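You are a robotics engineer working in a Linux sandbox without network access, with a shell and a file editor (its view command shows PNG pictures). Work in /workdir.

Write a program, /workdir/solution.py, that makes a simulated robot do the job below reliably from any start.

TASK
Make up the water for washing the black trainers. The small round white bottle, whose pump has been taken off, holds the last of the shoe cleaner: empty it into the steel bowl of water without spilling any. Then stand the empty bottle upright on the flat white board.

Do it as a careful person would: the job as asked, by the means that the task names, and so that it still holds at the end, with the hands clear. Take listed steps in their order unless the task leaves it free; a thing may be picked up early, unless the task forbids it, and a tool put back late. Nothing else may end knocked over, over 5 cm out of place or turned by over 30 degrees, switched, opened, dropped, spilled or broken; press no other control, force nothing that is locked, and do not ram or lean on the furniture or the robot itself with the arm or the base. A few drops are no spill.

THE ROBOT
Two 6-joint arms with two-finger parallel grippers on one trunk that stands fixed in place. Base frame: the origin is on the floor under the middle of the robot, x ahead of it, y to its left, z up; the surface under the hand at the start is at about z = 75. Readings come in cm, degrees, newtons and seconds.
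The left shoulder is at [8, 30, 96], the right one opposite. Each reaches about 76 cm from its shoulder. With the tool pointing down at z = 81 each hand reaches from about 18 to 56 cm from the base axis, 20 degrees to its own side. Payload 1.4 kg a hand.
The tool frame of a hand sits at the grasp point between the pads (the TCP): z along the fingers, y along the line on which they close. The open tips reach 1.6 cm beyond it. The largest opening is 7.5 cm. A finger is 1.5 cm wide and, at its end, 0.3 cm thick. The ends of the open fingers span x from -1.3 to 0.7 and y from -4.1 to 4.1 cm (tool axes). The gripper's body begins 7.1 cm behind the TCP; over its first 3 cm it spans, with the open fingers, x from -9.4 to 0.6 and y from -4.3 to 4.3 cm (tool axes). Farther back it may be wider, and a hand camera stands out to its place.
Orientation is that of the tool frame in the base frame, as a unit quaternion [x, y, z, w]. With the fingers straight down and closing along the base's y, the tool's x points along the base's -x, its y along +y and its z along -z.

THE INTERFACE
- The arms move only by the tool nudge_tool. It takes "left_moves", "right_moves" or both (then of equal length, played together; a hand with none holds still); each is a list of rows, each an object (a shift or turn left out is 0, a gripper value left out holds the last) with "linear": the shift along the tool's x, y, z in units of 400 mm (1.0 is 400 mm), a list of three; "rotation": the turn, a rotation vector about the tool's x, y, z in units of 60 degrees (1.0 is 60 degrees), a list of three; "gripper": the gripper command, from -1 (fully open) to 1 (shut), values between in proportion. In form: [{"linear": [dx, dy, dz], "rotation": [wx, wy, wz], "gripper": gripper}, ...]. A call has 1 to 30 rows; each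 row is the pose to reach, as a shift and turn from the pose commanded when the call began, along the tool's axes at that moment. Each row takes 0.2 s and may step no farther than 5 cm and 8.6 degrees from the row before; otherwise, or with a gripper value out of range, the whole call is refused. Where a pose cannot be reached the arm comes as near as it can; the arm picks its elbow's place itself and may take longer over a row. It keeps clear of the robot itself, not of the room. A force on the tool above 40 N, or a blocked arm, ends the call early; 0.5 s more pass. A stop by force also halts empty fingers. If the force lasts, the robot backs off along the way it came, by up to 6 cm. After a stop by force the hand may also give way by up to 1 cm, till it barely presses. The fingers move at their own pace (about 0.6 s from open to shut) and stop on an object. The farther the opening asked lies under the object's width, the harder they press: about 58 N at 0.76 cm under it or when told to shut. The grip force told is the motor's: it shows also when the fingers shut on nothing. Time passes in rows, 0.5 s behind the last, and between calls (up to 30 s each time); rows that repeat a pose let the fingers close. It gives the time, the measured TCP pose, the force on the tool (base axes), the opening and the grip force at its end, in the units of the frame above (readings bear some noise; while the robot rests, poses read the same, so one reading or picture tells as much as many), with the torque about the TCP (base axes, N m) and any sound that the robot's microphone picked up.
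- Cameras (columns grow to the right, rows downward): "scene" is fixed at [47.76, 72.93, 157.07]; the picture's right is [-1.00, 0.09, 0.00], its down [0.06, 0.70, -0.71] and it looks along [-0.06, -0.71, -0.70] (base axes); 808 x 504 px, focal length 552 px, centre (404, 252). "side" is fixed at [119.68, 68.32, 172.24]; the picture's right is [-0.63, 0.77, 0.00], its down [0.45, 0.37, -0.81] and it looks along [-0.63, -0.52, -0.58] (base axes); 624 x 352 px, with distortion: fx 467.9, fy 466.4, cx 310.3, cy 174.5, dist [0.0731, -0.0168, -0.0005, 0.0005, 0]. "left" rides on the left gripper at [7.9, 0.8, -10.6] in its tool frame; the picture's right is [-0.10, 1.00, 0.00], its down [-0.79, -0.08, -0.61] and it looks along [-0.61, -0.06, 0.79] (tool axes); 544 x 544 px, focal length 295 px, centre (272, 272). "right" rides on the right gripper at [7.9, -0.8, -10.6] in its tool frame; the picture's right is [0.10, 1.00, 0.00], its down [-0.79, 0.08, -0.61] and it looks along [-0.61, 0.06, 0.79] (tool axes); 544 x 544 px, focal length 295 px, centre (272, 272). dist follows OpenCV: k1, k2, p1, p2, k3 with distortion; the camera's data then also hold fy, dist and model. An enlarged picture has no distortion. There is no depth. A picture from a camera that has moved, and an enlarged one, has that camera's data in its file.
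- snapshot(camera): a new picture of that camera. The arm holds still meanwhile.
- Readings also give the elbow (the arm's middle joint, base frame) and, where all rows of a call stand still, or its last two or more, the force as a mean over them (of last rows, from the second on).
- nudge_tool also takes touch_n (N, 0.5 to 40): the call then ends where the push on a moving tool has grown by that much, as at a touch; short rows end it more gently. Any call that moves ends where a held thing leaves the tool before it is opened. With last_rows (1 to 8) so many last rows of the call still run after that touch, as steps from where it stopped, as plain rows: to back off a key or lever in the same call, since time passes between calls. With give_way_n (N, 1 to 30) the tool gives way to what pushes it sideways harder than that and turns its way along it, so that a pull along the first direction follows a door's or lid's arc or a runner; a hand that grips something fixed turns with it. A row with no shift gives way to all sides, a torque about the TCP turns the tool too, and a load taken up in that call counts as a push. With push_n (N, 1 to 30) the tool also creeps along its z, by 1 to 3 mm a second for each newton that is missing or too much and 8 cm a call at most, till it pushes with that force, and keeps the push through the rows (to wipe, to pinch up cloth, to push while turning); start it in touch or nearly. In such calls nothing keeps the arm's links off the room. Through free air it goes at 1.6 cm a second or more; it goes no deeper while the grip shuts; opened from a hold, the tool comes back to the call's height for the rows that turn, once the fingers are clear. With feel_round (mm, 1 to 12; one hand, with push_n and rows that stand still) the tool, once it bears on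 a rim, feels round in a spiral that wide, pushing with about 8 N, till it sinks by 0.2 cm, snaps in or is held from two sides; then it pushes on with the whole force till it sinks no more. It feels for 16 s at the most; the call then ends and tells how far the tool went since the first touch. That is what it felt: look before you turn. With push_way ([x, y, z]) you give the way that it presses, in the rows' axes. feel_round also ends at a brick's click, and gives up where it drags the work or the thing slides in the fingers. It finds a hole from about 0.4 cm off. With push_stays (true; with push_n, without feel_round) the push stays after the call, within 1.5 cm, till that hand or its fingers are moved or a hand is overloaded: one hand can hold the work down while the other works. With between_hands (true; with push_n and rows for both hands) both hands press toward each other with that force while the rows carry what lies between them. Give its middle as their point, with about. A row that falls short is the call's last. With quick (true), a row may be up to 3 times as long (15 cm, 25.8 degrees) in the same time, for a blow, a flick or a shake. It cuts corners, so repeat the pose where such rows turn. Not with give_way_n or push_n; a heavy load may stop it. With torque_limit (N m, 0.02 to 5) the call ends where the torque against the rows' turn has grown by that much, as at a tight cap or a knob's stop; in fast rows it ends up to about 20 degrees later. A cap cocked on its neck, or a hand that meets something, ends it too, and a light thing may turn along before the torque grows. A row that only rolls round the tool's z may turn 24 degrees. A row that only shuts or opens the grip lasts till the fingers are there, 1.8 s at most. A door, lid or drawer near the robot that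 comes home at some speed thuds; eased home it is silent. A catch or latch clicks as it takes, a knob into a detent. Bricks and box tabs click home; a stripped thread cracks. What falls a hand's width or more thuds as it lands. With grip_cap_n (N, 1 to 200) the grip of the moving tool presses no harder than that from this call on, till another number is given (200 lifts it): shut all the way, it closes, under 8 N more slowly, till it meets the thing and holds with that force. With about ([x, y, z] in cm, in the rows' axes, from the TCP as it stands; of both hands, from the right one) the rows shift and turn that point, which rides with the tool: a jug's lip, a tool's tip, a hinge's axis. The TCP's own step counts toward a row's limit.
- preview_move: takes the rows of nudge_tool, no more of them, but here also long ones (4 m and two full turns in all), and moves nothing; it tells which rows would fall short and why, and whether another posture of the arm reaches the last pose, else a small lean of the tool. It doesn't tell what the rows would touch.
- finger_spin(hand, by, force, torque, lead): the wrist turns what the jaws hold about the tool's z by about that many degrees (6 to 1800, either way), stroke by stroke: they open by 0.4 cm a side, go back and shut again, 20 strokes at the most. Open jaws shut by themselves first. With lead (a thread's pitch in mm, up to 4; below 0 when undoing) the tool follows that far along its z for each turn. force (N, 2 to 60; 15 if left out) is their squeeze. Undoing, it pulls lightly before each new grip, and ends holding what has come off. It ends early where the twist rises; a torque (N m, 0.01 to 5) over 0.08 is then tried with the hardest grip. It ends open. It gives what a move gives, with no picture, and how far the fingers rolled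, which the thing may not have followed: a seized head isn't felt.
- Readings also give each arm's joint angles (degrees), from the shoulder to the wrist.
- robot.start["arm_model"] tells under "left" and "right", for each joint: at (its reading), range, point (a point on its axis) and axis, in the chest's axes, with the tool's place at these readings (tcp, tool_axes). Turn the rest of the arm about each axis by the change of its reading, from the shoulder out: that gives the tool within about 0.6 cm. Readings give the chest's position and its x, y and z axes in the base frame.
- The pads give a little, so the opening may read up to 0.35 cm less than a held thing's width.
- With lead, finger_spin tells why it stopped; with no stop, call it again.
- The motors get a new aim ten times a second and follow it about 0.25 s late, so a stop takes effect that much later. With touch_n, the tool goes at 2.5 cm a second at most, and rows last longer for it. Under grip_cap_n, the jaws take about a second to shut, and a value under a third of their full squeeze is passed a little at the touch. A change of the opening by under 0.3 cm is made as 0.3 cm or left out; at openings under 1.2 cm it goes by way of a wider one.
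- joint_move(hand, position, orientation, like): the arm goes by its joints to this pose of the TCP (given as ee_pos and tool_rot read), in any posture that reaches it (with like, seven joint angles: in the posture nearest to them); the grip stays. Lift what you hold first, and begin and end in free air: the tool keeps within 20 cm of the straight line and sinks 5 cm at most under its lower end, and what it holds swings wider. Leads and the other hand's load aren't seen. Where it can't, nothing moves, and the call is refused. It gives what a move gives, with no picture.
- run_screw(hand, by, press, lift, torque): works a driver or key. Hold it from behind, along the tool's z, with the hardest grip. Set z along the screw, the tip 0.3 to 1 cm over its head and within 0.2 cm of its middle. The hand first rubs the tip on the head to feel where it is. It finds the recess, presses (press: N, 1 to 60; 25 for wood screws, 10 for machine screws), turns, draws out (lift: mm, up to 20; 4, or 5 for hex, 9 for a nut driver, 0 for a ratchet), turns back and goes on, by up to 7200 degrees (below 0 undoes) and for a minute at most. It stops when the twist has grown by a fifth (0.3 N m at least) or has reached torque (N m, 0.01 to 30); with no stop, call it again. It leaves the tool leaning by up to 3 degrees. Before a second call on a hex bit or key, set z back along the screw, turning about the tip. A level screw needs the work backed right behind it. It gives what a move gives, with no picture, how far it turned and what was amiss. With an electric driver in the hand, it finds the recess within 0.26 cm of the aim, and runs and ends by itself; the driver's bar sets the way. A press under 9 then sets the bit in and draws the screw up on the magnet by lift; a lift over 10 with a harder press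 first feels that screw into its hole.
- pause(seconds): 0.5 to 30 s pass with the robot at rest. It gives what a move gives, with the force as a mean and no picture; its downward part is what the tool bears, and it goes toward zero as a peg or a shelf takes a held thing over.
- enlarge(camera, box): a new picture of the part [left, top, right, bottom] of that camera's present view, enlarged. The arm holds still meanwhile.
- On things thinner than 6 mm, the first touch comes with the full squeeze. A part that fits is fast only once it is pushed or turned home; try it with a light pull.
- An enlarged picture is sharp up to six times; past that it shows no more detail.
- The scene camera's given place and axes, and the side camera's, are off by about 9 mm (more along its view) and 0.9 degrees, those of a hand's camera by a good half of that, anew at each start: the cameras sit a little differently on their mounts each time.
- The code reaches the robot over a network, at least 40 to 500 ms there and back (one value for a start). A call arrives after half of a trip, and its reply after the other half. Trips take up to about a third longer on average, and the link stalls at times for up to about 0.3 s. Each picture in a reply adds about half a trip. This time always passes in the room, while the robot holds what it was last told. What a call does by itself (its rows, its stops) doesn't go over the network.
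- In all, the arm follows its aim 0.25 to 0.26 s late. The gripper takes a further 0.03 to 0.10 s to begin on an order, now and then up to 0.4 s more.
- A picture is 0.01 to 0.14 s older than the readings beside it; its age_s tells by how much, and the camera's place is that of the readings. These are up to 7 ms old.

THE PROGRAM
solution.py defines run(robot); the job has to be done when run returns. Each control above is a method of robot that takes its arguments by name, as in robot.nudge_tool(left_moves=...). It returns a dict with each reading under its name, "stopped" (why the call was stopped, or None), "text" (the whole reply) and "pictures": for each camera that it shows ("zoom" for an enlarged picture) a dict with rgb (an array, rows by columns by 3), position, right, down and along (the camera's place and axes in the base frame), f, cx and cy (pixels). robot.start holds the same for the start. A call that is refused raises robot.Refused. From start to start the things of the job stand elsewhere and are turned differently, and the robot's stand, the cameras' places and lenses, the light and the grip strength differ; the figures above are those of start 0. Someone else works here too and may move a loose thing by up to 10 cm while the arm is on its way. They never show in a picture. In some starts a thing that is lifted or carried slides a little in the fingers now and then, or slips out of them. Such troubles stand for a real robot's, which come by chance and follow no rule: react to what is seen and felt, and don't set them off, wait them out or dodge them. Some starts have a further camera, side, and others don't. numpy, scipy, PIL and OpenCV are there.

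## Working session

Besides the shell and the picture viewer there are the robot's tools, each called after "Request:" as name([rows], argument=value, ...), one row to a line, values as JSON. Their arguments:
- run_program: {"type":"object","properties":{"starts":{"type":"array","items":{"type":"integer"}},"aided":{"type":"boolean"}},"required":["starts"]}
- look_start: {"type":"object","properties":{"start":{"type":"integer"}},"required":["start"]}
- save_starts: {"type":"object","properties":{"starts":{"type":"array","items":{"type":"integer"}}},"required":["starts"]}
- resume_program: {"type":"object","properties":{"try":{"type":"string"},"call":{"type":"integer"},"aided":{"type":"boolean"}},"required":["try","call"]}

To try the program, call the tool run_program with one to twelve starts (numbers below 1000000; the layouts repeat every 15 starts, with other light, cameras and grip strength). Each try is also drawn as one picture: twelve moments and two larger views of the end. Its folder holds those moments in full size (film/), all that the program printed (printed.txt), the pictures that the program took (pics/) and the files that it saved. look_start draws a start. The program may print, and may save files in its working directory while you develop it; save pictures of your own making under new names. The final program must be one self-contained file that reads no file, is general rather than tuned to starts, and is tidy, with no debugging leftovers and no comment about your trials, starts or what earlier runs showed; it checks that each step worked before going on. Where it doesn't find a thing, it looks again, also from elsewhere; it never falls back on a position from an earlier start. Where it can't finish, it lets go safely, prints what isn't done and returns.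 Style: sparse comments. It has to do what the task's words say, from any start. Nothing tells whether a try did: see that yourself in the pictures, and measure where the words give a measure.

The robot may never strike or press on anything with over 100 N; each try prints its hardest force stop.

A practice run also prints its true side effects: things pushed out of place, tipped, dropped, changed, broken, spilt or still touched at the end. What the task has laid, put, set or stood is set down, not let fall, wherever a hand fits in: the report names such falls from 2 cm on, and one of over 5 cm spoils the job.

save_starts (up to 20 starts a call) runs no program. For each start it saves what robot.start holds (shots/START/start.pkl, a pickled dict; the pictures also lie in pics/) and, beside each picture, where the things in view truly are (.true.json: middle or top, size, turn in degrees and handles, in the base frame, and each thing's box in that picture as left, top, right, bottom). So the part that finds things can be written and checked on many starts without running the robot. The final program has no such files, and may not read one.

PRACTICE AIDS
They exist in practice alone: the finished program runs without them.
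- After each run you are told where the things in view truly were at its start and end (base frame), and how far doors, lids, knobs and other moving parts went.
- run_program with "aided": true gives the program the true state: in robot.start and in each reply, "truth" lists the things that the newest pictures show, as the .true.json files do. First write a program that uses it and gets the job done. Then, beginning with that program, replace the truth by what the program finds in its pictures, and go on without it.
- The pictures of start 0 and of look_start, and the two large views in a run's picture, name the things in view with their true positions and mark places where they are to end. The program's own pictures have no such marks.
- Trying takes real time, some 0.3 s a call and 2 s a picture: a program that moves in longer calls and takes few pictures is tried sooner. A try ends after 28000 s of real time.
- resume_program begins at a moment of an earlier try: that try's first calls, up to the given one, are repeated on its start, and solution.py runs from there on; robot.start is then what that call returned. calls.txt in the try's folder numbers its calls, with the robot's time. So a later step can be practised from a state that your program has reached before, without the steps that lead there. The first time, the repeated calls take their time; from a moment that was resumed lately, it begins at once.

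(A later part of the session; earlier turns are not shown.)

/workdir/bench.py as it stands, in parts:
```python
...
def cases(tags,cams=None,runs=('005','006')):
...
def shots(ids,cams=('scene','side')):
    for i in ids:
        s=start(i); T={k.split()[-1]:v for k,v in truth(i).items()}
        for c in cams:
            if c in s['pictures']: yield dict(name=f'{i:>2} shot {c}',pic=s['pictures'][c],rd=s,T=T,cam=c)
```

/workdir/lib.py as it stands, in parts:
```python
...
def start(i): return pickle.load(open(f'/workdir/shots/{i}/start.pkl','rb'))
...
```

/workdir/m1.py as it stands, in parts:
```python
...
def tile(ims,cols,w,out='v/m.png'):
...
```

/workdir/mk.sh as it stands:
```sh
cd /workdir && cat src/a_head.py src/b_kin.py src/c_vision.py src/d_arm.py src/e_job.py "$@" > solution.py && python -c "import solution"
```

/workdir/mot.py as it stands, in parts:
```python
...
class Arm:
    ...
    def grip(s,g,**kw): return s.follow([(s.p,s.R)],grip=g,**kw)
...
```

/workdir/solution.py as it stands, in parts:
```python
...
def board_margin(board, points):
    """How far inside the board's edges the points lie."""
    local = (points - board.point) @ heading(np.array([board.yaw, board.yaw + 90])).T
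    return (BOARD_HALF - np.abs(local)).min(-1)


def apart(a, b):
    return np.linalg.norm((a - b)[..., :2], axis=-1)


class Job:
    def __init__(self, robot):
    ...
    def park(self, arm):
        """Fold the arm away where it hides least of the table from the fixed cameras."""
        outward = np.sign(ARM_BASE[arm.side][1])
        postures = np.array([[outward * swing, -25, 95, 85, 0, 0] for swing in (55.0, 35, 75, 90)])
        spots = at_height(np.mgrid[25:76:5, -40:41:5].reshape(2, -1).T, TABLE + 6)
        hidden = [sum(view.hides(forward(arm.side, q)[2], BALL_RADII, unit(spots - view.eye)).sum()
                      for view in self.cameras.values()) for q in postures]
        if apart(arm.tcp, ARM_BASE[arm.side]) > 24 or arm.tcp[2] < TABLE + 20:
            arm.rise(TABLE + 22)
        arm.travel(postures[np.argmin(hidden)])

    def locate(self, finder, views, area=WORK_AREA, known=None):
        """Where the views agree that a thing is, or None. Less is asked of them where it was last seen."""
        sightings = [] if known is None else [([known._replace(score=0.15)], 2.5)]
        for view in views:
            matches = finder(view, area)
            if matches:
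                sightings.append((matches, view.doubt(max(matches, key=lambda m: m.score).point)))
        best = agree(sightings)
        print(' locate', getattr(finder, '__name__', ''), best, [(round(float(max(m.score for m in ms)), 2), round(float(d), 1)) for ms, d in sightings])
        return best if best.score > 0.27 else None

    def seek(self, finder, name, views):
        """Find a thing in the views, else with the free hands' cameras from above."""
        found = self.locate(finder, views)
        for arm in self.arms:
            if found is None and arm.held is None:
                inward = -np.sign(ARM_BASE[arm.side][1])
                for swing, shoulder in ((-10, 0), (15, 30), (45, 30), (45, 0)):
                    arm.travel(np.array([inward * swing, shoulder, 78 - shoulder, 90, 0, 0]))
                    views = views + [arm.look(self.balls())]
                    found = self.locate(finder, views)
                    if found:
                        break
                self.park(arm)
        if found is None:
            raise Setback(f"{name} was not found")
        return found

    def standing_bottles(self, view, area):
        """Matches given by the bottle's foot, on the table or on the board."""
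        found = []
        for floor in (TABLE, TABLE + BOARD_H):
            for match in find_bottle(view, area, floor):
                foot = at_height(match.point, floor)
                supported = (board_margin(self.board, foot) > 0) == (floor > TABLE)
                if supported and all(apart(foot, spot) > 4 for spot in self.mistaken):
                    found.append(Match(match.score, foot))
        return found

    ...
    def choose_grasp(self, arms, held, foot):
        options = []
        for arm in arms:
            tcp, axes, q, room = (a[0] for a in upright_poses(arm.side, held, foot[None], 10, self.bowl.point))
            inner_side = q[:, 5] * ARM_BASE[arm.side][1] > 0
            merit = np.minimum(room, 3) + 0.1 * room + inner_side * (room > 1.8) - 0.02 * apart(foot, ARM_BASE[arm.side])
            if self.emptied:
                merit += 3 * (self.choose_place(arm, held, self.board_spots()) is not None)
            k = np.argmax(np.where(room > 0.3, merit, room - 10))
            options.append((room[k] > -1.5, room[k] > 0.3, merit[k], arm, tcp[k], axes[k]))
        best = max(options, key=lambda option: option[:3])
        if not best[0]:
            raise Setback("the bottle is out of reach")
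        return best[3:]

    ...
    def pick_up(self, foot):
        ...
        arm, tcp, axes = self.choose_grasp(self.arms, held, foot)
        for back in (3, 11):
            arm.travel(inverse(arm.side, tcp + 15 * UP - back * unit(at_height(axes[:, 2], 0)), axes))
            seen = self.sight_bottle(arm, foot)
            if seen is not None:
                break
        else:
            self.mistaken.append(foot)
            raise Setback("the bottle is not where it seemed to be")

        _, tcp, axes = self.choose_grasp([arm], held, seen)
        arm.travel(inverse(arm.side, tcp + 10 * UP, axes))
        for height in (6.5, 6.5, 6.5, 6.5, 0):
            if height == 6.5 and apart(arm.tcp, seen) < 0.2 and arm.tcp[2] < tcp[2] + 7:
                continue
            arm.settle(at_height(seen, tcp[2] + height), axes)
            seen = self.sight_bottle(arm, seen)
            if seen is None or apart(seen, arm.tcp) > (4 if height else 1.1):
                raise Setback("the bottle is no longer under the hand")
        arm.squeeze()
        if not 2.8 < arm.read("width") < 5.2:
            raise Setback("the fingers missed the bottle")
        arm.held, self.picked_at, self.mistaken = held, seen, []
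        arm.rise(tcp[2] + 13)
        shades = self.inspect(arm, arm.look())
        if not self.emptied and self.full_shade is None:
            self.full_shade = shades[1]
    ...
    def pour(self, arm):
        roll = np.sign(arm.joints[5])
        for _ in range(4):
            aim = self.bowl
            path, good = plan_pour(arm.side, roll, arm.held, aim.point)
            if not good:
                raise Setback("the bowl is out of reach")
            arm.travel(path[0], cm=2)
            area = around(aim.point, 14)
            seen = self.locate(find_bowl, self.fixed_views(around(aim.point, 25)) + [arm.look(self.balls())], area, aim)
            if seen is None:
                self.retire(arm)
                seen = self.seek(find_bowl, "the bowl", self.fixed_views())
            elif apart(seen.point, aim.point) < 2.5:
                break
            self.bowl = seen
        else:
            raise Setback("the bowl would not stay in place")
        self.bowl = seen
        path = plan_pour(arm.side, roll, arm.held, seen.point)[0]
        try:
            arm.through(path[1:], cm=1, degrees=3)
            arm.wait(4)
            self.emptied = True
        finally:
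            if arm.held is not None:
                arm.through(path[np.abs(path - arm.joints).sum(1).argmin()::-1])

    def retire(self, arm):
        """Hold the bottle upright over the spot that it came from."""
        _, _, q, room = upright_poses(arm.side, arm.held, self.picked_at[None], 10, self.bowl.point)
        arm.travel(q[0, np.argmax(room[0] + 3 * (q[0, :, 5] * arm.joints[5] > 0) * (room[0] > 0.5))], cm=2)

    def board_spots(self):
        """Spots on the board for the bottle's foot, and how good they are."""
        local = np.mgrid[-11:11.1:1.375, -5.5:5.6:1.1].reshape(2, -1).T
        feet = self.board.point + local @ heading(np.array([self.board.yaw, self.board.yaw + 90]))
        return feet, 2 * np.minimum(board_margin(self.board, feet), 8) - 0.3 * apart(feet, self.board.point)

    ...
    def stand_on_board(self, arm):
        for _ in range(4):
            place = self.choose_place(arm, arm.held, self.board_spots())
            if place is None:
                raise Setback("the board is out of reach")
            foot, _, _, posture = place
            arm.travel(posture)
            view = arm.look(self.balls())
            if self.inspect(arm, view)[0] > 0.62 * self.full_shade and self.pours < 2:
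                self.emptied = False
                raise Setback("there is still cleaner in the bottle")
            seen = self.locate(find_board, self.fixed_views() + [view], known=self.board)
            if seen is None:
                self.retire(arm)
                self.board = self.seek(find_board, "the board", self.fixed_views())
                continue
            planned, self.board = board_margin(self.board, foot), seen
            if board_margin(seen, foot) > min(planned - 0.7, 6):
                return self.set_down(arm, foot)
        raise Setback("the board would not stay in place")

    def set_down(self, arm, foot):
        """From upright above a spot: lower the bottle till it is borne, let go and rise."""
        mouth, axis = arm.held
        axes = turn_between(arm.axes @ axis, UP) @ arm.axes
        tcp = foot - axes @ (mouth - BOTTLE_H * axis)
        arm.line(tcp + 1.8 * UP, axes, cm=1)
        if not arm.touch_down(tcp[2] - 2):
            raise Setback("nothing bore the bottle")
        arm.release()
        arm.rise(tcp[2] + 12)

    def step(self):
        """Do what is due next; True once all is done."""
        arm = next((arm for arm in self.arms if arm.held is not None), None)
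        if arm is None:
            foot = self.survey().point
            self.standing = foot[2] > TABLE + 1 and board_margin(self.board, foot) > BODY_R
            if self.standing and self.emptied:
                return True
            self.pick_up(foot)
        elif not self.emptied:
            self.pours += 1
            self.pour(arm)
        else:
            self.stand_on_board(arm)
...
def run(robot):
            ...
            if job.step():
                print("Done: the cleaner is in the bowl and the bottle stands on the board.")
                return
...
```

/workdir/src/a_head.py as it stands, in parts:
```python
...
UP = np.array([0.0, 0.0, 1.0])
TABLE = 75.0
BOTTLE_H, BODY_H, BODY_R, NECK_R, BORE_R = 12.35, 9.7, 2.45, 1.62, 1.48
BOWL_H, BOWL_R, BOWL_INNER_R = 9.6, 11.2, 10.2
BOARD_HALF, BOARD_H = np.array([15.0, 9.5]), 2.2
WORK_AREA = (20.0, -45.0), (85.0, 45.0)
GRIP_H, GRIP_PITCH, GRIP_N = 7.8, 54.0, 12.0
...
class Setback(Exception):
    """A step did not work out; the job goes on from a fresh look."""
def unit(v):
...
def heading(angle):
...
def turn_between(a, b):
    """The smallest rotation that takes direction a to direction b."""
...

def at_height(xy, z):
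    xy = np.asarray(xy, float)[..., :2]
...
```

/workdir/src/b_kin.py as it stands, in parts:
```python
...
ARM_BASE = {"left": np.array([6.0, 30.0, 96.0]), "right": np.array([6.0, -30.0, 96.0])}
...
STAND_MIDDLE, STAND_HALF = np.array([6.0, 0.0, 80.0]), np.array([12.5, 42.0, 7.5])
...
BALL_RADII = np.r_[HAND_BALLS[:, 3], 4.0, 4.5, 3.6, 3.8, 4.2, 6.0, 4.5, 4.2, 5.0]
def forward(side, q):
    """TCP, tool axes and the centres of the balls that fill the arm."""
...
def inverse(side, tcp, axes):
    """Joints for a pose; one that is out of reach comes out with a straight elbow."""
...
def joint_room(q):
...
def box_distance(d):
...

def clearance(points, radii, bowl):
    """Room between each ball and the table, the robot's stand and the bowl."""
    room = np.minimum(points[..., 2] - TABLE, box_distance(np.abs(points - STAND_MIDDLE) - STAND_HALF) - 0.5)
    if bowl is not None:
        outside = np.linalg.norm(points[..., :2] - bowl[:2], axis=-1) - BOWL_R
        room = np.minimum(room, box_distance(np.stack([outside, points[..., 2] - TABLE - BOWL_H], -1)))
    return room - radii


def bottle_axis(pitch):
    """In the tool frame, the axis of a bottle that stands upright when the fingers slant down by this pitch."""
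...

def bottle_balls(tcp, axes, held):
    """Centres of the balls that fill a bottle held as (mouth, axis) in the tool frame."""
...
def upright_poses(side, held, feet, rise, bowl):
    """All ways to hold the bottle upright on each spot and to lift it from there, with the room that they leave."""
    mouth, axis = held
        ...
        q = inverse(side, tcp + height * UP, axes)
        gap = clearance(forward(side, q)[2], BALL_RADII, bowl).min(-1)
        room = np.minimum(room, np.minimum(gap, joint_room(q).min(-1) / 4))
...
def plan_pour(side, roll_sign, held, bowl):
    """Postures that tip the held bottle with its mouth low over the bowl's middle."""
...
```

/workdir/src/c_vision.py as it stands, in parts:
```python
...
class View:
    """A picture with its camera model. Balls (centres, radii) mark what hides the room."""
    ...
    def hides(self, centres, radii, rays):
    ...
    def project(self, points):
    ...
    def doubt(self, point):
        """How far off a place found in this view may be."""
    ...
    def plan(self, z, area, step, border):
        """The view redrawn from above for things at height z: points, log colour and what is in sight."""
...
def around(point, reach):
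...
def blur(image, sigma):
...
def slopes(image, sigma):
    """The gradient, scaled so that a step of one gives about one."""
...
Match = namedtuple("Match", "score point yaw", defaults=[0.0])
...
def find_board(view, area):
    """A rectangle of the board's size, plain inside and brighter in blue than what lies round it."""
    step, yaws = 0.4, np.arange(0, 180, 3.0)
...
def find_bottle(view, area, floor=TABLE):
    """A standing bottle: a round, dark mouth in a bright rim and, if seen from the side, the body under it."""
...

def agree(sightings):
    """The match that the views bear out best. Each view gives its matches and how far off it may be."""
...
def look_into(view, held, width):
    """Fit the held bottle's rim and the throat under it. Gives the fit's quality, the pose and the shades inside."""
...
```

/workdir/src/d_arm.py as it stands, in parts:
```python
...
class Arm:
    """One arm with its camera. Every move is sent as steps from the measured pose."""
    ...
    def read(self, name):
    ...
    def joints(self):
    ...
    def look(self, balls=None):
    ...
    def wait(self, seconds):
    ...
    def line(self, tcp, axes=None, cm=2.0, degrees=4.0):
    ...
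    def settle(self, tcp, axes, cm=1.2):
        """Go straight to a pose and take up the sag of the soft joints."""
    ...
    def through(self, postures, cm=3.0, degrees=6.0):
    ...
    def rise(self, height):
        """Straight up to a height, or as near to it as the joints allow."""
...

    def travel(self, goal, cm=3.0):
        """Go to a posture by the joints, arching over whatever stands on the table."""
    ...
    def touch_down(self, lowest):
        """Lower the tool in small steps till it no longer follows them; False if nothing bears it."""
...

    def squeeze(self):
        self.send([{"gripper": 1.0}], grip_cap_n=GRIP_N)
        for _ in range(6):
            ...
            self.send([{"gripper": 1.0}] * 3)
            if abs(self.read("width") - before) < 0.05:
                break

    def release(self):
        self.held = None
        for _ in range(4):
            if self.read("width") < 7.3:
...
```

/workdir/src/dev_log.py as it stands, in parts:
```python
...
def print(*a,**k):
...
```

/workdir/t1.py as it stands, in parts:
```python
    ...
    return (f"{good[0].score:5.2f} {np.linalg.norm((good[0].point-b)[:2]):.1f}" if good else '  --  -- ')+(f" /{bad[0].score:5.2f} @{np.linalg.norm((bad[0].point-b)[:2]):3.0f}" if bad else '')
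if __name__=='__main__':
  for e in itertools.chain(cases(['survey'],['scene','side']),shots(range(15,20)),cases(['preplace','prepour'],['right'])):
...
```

View /workdir/v/m.png

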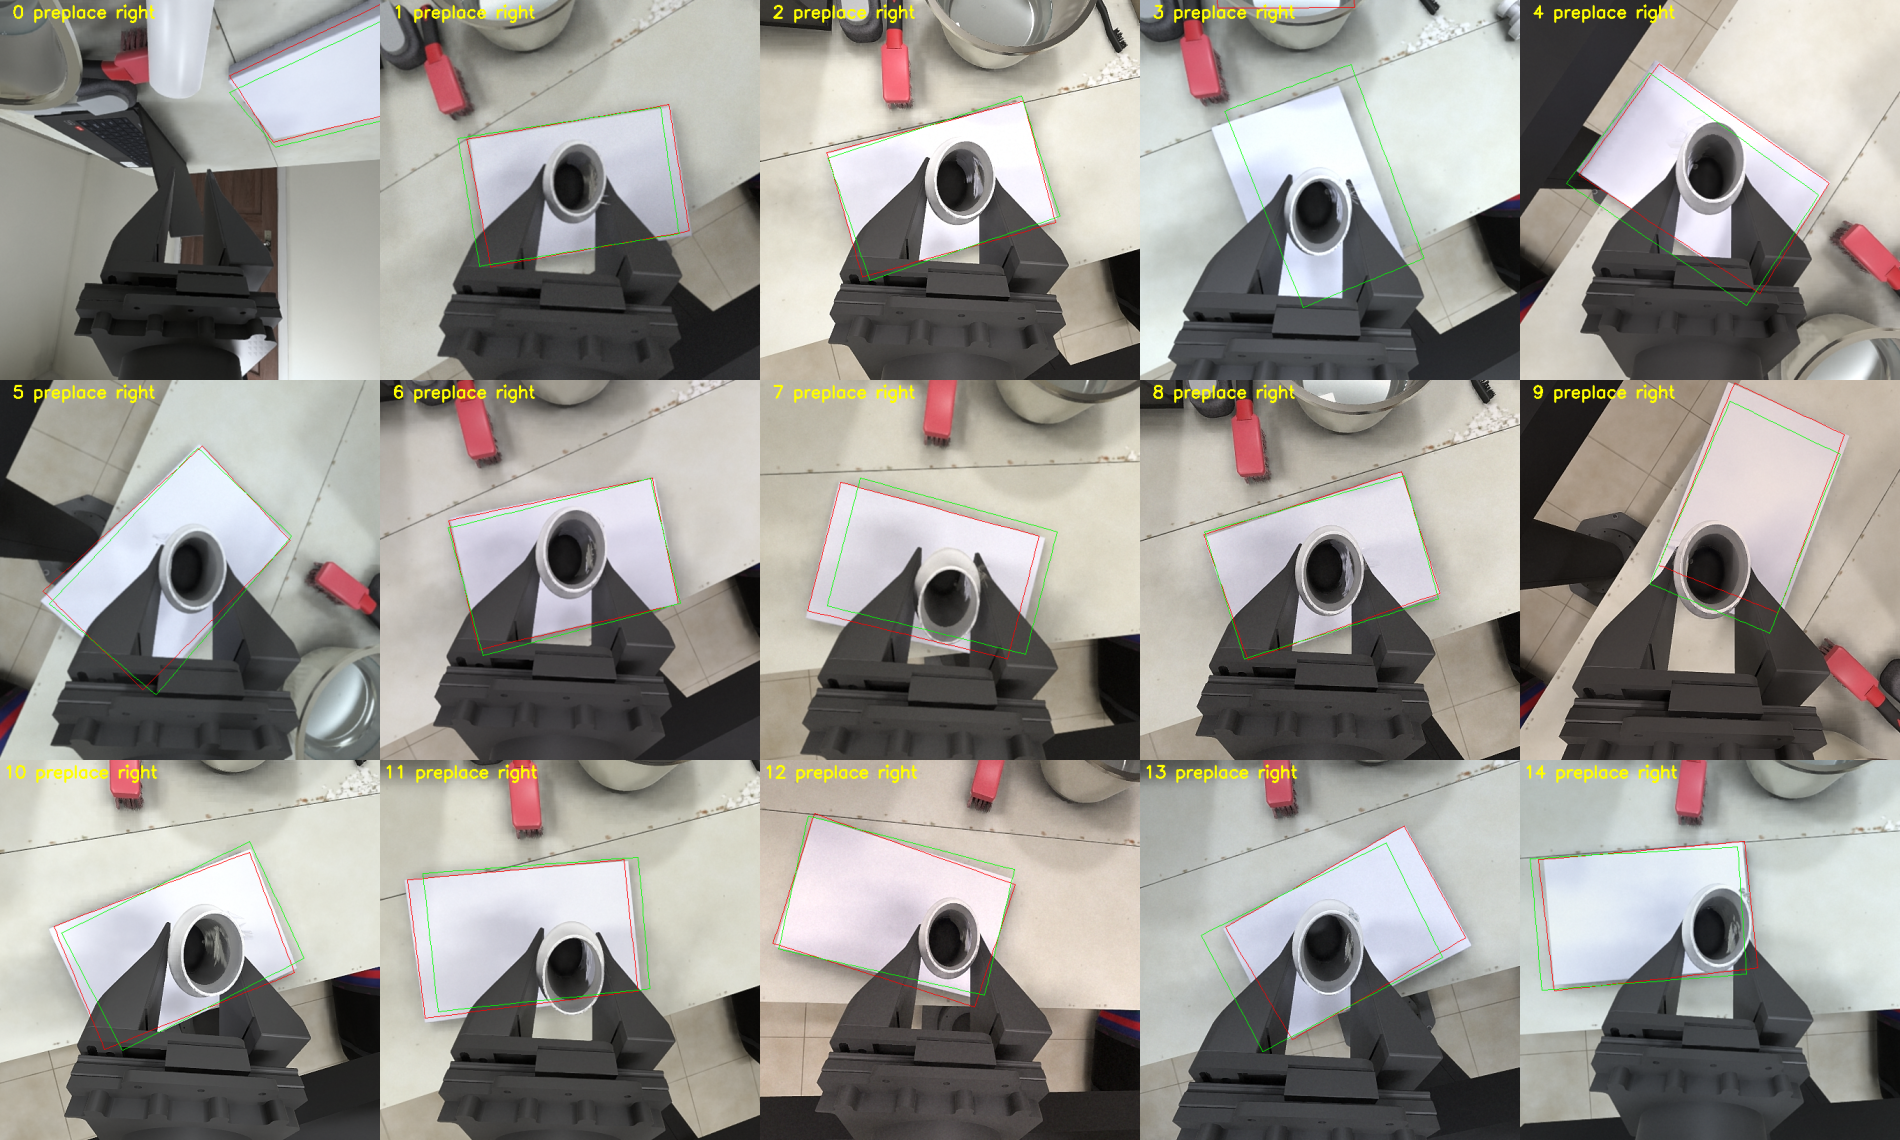

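```bash
cd /workdir && cp -r src src_v1 && python - <<'E'
import re
p='src/b_kin.py'; s=open(p).read()
s=s.replace('''def clearance(points, radii, bowl):
    """Room between each ball and the table, the robot's stand and the bowl."""
    room = np.minimum(points[..., 2] - TABLE, box_distance(np.abs(points - STAND_MIDDLE) - STAND_HALF) - 0.5)
    if bowl is not None:
        outside = np.linalg.norm(points[..., :2] - bowl[:2], axis=-1) - BOWL_R
        room = np.minimum(room, box_distance(np.stack([outside, points[..., 2] - TABLE - BOWL_H], -1)))
    return room - radii
''','''def clearance(points, radii, bowl, floor=TABLE):
    """Room between each ball and the floor under it, the robot's stand and the bowl."""
    stand = box_distance(np.abs(points - STAND_MIDDLE) - STAND_HALF) - 0.5
    rim = box_distance(np.stack([apart(points, bowl) - BOWL_R, points[..., 2] - TABLE - BOWL_H], -1))
    return np.minimum(points[..., 2] - floor, np.minimum(stand, rim)) - radii
''')
s=s.replace("gap = clearance(forward(side, q)[2], BALL_RADII, bowl).min(-1)","gap = clearance(forward(side, q)[2], BALL_RADII, bowl, feet[:, 2, None, None]).min(-1)")
open(p,'w').write(s)

p='src/a_head.py'; s=open(p).read()
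s=s.replace('''def at_height(''','''def apart(a, b):
    return np.linalg.norm(a[..., :2] - b[..., :2], axis=-1)


def at_height(''')
open(p,'w').write(s)

p='src/d_arm.py'; s=open(p).read()
s=s.replace('''    def travel(self''','''    def withdraw(self):
        """Draw the open fingers up and back, off what stands between them."""
        ends = self.tcp + 9 * UP - np.outer([3, 0, 6, 9], unit(at_height(self.axes[:, 2], 0)))
        room = joint_room(inverse(self.side, ends, np.broadcast_to(self.axes, (len(ends), 3, 3)))).min(-1)
        self.line(ends[np.argmax(np.minimum(room, 8))], cm=1.2)

    def travel(self''')
open(p,'w').write(s)
E
cat > src/e_job.py <<'E'
# ---------------------------------------------------------------- the job

def board_margin(board, points):
    """How far inside the board's edges the points lie."""
    local = (points - board.point) @ heading(np.array([board.yaw, board.yaw + 90])).T
    return (BOARD_HALF - np.abs(local)).min(-1)


class Job:
    def __init__(self, robot):
        self.robot, readings = robot, dict(robot.start)
        self.arms = [Arm(robot, side, readings) for side in ("right", "left")]
        self.cameras = {name: View(p) for name, p in robot.start["pictures"].items() if name in ("scene", "side")}
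        self.views = self.bowl = self.board = self.picked_at = self.full_shade = self.next_arm = None
        self.emptied, self.pours, self.mistaken = False, 0, []

    # Looking

    def balls(self):
        return [np.concatenate(part) for part in zip(*(arm.balls() for arm in self.arms))]

    def fixed_views(self, area=WORK_AREA):
        corners = np.array(list(itertools.product(*np.transpose(area), (TABLE, TABLE + 15))))
        views = []
        for name, whole in self.cameras.items():
            pixels = whole.project(corners)
            low, high = np.maximum(pixels.min(0), 0), np.minimum(pixels.max(0), whole.size)
            if (high - low).min() > 20:
                reply = self.robot.enlarge(camera=name, box=np.r_[low, high].astype(int).tolist())
                views.append(View(reply["pictures"]["zoom"], self.balls()))
        return views

    def park(self, arm):
        """Fold the arm away where it hides least of the table from the fixed cameras."""
        outward = np.sign(ARM_BASE[arm.side][1])
        postures = np.array([[outward * swing, -25, 95, 85, 0, 0] for swing in (55.0, 35, 75, 90)])
        spots = at_height(np.mgrid[25:76:5, -40:41:5].reshape(2, -1).T, TABLE + 6)
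        hidden = [sum(view.hides(forward(arm.side, q)[2], BALL_RADII, unit(spots - view.eye)).sum()
                      for view in self.cameras.values()) for q in postures]
        arm.rise(TABLE + 22)
        arm.travel(postures[np.argmin(hidden)])

    def locate(self, finder, views, area=WORK_AREA, known=None):
        """Where the views agree that a thing is, or None. Less is asked of them where it was last seen."""
        sightings = [] if known is None else [([known._replace(score=0.15)], 3.0)]
        favourites = []
        for view in views:
            matches = finder(view, area)
            if matches:
                favourites.append((view, max(matches, key=lambda m: m.score)))
                sightings.append((matches, view.doubt(favourites[-1][1].point)))
        best = agree(sightings)
        print(' locate', getattr(finder, '__name__', ''), best, [(round(float(max(m.score for m in ms)), 2), round(float(d), 1)) for ms, d in sightings])
        if best.score < 0.27:
            return None
        # Bring the views into line, so that the next thing is found in its true place beside this one.
        for view, match in favourites:
            if match.score > 0.15 and apart(match.point, best.point) < 2.5 * view.doubt(best.point):
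                view.eye = view.eye + at_height(best.point - match.point, 0)
        return best

    def seek(self, finder, name, views):
        """Find a thing in the views, else with the free hands' cameras from above."""
        found = self.locate(finder, views)
        for arm in self.arms:
            if found is None and arm.held is None:
                inward = -np.sign(ARM_BASE[arm.side][1])
                for swing, shoulder in ((-10, 0), (15, 30), (45, 30), (45, 0)):
                    arm.travel(np.array([inward * swing, shoulder, 78 - shoulder, 90, 0, 0]))
                    views = views + [arm.look(self.balls())]
                    found = self.locate(finder, views)
                    if found:
                        break
                self.park(arm)
        if found is None:
            self.mistaken = []
            raise Setback(f"{name} was not found")
        return found

    def standing_bottles(self, view, area):
        """Matches given by the bottle's foot, on the table or on the board."""
        found = []
        for floor in (TABLE, TABLE + BOARD_H):
            for match in find_bottle(view, area, floor):
                foot = at_height(match.point, floor)
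                margin = board_margin(self.board, foot)
                borne = margin > 0 if floor > TABLE else margin < 0
                if borne and all(apart(foot, spot) > 4 for spot in self.mistaken):
                    found.append(Match(match.score, foot))
        return found

    def survey(self):
        for arm in self.arms:
            arm.release()
            self.park(arm)
        self.views = self.fixed_views()
        self.bowl = self.seek(find_bowl, "the bowl", self.views)
        self.board = self.seek(find_board, "the board", self.views)
        return self.seek(self.standing_bottles, "the bottle", self.views)

    def sight_bottle(self, arm, foot):
        match = max(find_bottle(arm.look(), around(foot, 16), foot[2]), key=lambda m: m.score)
        print(' sight', match)
        return at_height(match.point, foot[2]) if match.score > 0.2 else None

    def inspect(self, arm, view):
        """Measure how the bottle sits in the fingers now; gives the shades inside it, if they can be seen."""
        quality, held, shades = look_into(view, arm.held, arm.read("width"))
        print(' inspect', round(float(quality), 2), held, shades)
        if quality > 0.55:
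            arm.held = held
            return shades
        return None

    # Choosing

    def choose_grasp(self, arms, foot):
        options = []
        for arm in arms:
            tcp, axes, q, room = (a[0] for a in upright_poses(arm.side, PLAIN_HOLD, foot[None], 10, self.bowl.point))
            inner_side = q[:, 5] * ARM_BASE[arm.side][1] > 0
            merit = np.minimum(room, 3) + 0.1 * room + inner_side * (room > 1.8)
            k = np.argmax(np.where(room > 0.3, merit, room - 10))
            if room[k] > -1.5:
                serves = self.choose_place(arm, PLAIN_HOLD, self.board_spots()) is not None
                rank = room[k] > 0.3, arm is self.next_arm, serves, merit[k] - 0.03 * apart(foot, ARM_BASE[arm.side])
                options.append((rank, arm, tcp[k], axes[k]))
        if not options:
            raise Setback("the bottle is out of reach")
        return max(options, key=lambda option: option[0])[1:]

    def board_spots(self):
        """Spots on the board for the bottle's foot, and how good they are."""
        local = np.mgrid[-11:11.1:1.375, -5.5:5.6:1.1].reshape(2, -1).T
        feet = self.board.point + local @ heading(np.array([self.board.yaw, self.board.yaw + 90]))
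        return feet, 2 * np.minimum(board_margin(self.board, feet), 8) - 0.3 * apart(feet, self.board.point)

    def table_spots(self, arm):
        """Bare spots on the table from which this arm can pick the bottle up, and how good they are."""
        feet = at_height(np.mgrid[28:56:2, -30:31:2].reshape(2, -1).T, TABLE)
        clutter = np.mean([bareness(view, feet) for view in self.views], 0)
        reach = upright_poses(arm.side, PLAIN_HOLD, feet, 10, self.bowl.point)[3].max(1)
        good = (reach > 1.8) & (board_margin(self.board, feet) < -6) & (apart(feet, self.bowl.point) > BOWL_R + 9)
        good &= (clutter < 0.2) | (apart(feet, self.picked_at) < 2)
        return feet[good], -40 * clutter[good]

    def choose_place(self, arm, held, spots):
        feet, worth = spots
        if not len(feet):
            return None
        _, _, q, room = upright_poses(arm.side, held, feet, 8, self.bowl.point)
        merit = 3 * np.minimum(room, 2.5) + worth[:, None] + 3 * (q[..., 5] * arm.joints[5] > 0)
        k = np.unravel_index(np.argmax(np.where(room > 1, merit, -99)), room.shape)
        return (feet[k[0]], q[k]) if room[k] > 1 else None

    # Handling

    def pick_up(self, foot):
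        arm, tcp, axes = self.choose_grasp(self.arms, foot)
        for back in (3, 11):
            arm.travel(inverse(arm.side, tcp + 15 * UP - back * unit(at_height(axes[:, 2], 0)), axes))
            seen = self.sight_bottle(arm, foot)
            if seen is not None:
                break
        else:
            self.mistaken.append(foot)
            raise Setback("the bottle is not where it seemed to be")

        _, tcp, axes = self.choose_grasp([arm], seen)
        arm.travel(inverse(arm.side, tcp + 10 * UP, axes))
        for height in (6.5, 6.5, 6.5, 6.5, 0):
            if height and apart(arm.tcp, seen) < 0.25 and arm.tcp[2] < tcp[2] + height + 0.5:
                continue
            arm.settle(at_height(seen, tcp[2] + height), axes)
            seen = self.sight_bottle(arm, seen)
            if seen is None or apart(seen, arm.tcp) > (4 if height else 1.1):
                raise Setback("the bottle is no longer under the hand")
        arm.grip(PLAIN_HOLD)
        self.picked_at, self.mistaken = seen, []
        arm.rise(tcp[2] + 13)
        shades = self.inspect(arm, arm.look())
        if shades is not None and not self.pours:
            self.full_shade = shades[1]

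    def pour(self, arm):
        roll = np.sign(arm.joints[5])
        for _ in range(4):
            aim = self.bowl
            path, good = plan_pour(arm.side, roll, arm.held, aim.point)
            if not good:
                return self.pass_on(arm)
            arm.travel(path[0], cm=2)
            views = self.fixed_views(around(aim.point, 25)) + [arm.look(self.balls())]
            seen = self.locate(find_bowl, views, around(aim.point, 14), known=aim)
            if seen is None:
                self.retire(arm)
                self.bowl = self.seek(find_bowl, "the bowl", self.fixed_views())
                continue
            self.bowl = seen
            if apart(seen.point, aim.point) < 2.5:
                return self.tip(arm, plan_pour(arm.side, roll, arm.held, seen.point)[0])
        raise Setback("the bowl would not stay in place")

    def tip(self, arm, path):
        try:
            arm.through(path[1:], cm=1, degrees=3)
            arm.wait(4)
            self.emptied, self.pours = True, self.pours + 1
        finally:
            if arm.held is not None:
                arm.through(path[np.abs(path - arm.joints).sum(1).argmin()::-1])

    def retire(self, arm):
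        """Hold the bottle upright over the spot that it came from."""
        _, _, q, room = upright_poses(arm.side, arm.held, self.picked_at[None], 10, self.bowl.point)
        arm.travel(q[0, np.argmax(room[0] + 3 * (q[0, :, 5] * arm.joints[5] > 0) * (room[0] > 0.5))], cm=2)

    def stand_on_board(self, arm):
        for _ in range(4):
            place = self.choose_place(arm, arm.held, self.board_spots())
            if place is None:
                return self.pass_on(arm)
            foot, posture = place
            arm.travel(posture)
            view = arm.look(self.balls())
            shades = self.inspect(arm, view)
            if shades is not None and self.full_shade and self.pours < 2 and shades[0] > 0.62 * self.full_shade:
                self.emptied = False
                raise Setback("there is still cleaner in the bottle")
            seen = self.locate(find_board, self.fixed_views() + [view], known=self.board)
            if seen is None:
                self.retire(arm)
                self.board = self.seek(find_board, "the board", self.fixed_views())
                continue
            planned, self.board = board_margin(self.board, foot), seen
            if board_margin(seen, foot) > min(planned - 0.7, 6):
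                return self.set_down(arm, foot)
        raise Setback("the board would not stay in place")

    def pass_on(self, arm):
        """Stand the bottle on the table for the other arm to take."""
        self.next_arm = next(other for other in self.arms if other is not arm)
        self.stand_on_table(arm, self.next_arm)

    def stand_on_table(self, arm, taker):
        place = self.choose_place(arm, arm.held, self.table_spots(taker))
        if place is None:
            raise Setback("there is no bare spot for the bottle in reach")
        arm.travel(place[1], cm=2)
        self.inspect(arm, arm.look())
        self.set_down(arm, place[0])

    def set_down(self, arm, foot):
        """From upright above a spot: lower the bottle till it is borne, let go and draw back."""
        mouth, axis = arm.held
        axes = turn_between(arm.axes @ axis, UP) @ arm.axes
        tcp = foot - axes @ (mouth - BOTTLE_H * axis)
        arm.line(tcp + 1.8 * UP, axes, cm=1)
        if not arm.touch_down(tcp[2] - 3):
            raise Setback("nothing bore the bottle")
        arm.release()
        arm.withdraw()

    # The whole

    def holder(self):
        return next((arm for arm in self.arms if arm.held is not None), None)

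    def step(self):
        """Do what is due next; True once all is done."""
        arm = self.holder()
        if arm is None:
            foot = self.survey().point
            if self.emptied and foot[2] > TABLE + 1 and board_margin(self.board, foot) > 1.5:
                return True
            self.pick_up(foot)
        elif self.emptied:
            self.stand_on_board(arm)
        else:
            self.pour(arm)
        return False

    def get_clear(self):
        for arm in self.arms:
            if arm.held is None:
                arm.release()
            arm.rise(TABLE + 22)

    def put_back(self):
        arm = self.holder()
        if arm is not None:
            self.retire(arm)
            self.set_down(arm, self.picked_at)

    def attempt(self, action):
        try:
            return action()
        except (Setback, self.robot.Refused) as trouble:
            print(f"Setback: {trouble}")
            return None


def run(robot):
    job = Job(robot)
    outcome = None
    for _ in range(16):
        if outcome is None:
            job.attempt(job.get_clear)
        outcome = job.attempt(job.step)
        if outcome:
            print("Done: the cleaner is in the bowl and the bottle stands on the board.")
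            return
    for action in (job.put_back, job.put_back, job.get_clear):
        job.attempt(action)
    print("Not done: " + ("" if job.emptied else "emptying the bottle into the bowl; ") + "standing the bottle on the board.")
E
python - <<'E'
p='/workdir/src/d_arm.py'; s=open(p).read()
s=s.replace('''    def squeeze(self):
''','''    def grip(self, hold):
''').replace('''            if abs(self.read("width") - before) < 0.05:
                break
''','''            if abs(self.read("width") - before) < 0.05:
                break
        if not 2.6 < self.read("width") < 5.2:
            raise Setback("the fingers missed the bottle")
        self.held = hold
''')
open(p,'w').write(s)
p='/workdir/src/b_kin.py'; s=open(p).read()
s=s.replace('''def bottle_balls(''','''def hold(pitch, height):
    """The mouth and the axis, in the tool frame, of a bottle that is gripped at this height."""
    return (BOTTLE_H - height) * bottle_axis(pitch), bottle_axis(pitch)


PLAIN_HOLD = hold(GRIP_PITCH, GRIP_H)


def bottle_balls(''')
open(p,'w').write(s)
p='/workdir/src/d_arm.py'; s=open(p).read()
s=s.replace("def grip(self, hold)","def grip(self, held)").replace("self.held = hold","self.held = held")
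open(p,'w').write(s)
p='/workdir/src/c_vision.py'; s=open(p).read()
s=s.replace('''def agree(''','''def bareness(view, spots):
    """The share of the table round each spot that shows edges or is out of sight."""
    step = 0.5
    points, colour, seen = view.plan(TABLE, WORK_AREA, step, border=0)
    edges = np.clip(np.hypot(*slopes(colour.mean(-1), 1.5)) / 0.08 - 0.5, 0, 1)
    cells = ((spots - points[0, 0]) / step).astype(int)
    return blur(np.maximum(edges, 1 - seen), 4 / step)[cells[:, 1], cells[:, 0]]


def agree(''')
open(p,'w').write(s)
E
sed -i 's/bareness/clutter_round/' src/c_vision.py src/e_job.py && sh mk.sh src/dev_log.py
cat > b_sp.py <<'E'
from bench import *
ims=[]
by={}
for e in cases(('survey',),('sceneZ','sideZ')):
    by.setdefault(e['dir'],[]).append(e)
feet=at_height(np.mgrid[28:56:2,-30:31:2].reshape(2,-1).T,TABLE)
for d,es in by.items():
    vs=[View(e['pic'],balls(e['rd'])) for e in es]
    c=np.mean([clutter_round(v,feet) for v in vs],0)
    pts,col,seen=vs[0].plan(TABLE,WORK_AREA,0.2,0)
    im=np.clip(np.exp(col)-12,0,255).astype(np.uint8)[...,::-1].copy()
    for f,k in zip(feet,c):
        cv2.circle(im,tuple(((f-pts[0,0])[:2]/0.2).astype(int).tolist()),2,(0,200,0) if k<0.1 else (0,200,255) if k<0.2 else (0,0,255),-1)
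    cv2.putText(im,es[0]['name'][:2]+f' {len(vs)}',(5,25),0,.8,(0,255,255),2); ims.append(im)
tile(ims,5,325)
E
python b_sp.py
```

```text
(no output)
```

View /workdir/v/m.png

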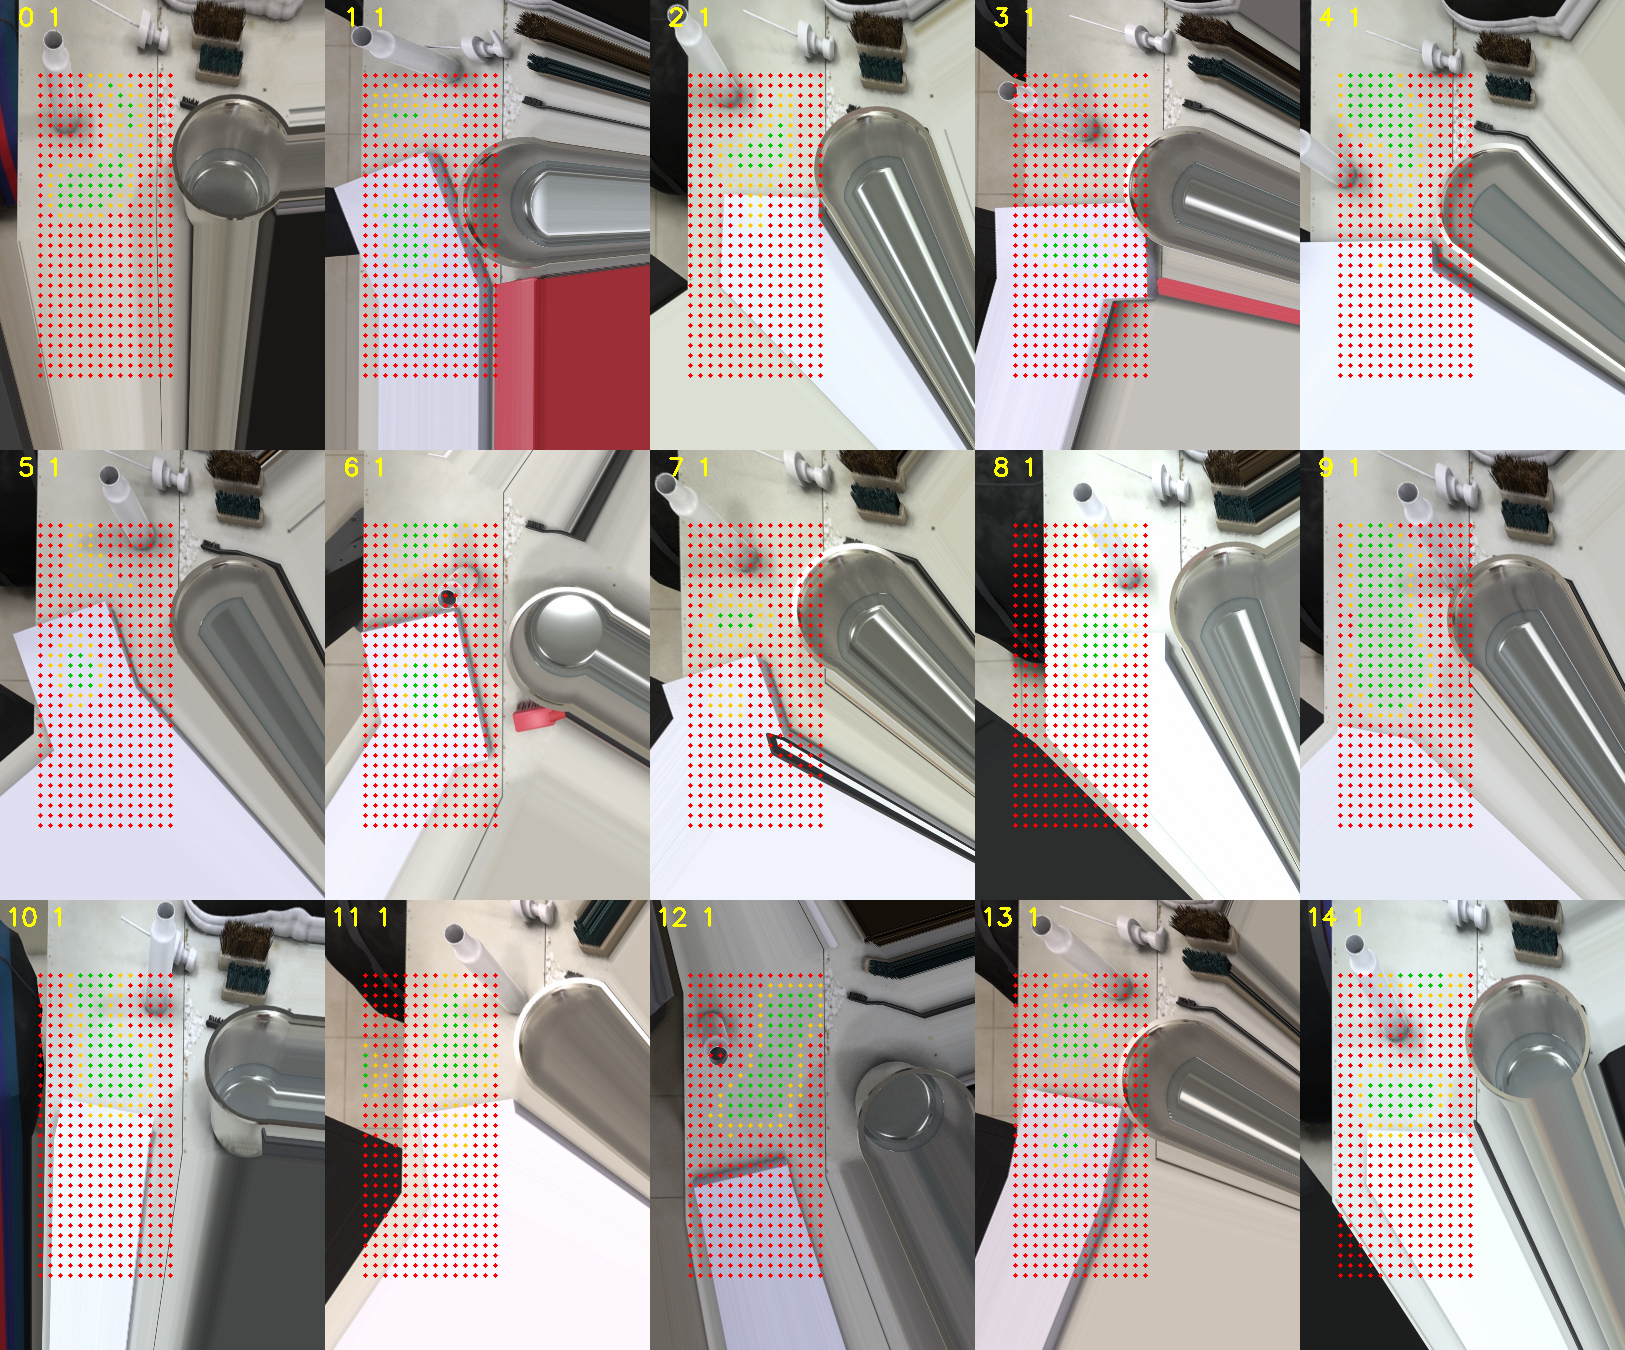

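```bash
cd /workdir && python - <<'E'
p='src/e_job.py'; s=open(p).read()
s=s.replace('''        feet = at_height(np.mgrid[28:56:2, -30:31:2].reshape(2, -1).T, TABLE)
''','''        nearest = max(min(self.picked_at[0], self.board.point[0]) - 2, WORK_AREA[0][0])
        feet = at_height(np.mgrid[nearest:64:2, -30:31:2].reshape(2, -1).T, TABLE)
''')
open(p,'w').write(s)
E
sh mk.sh src/dev_log.py
```

```text
(no output)
```

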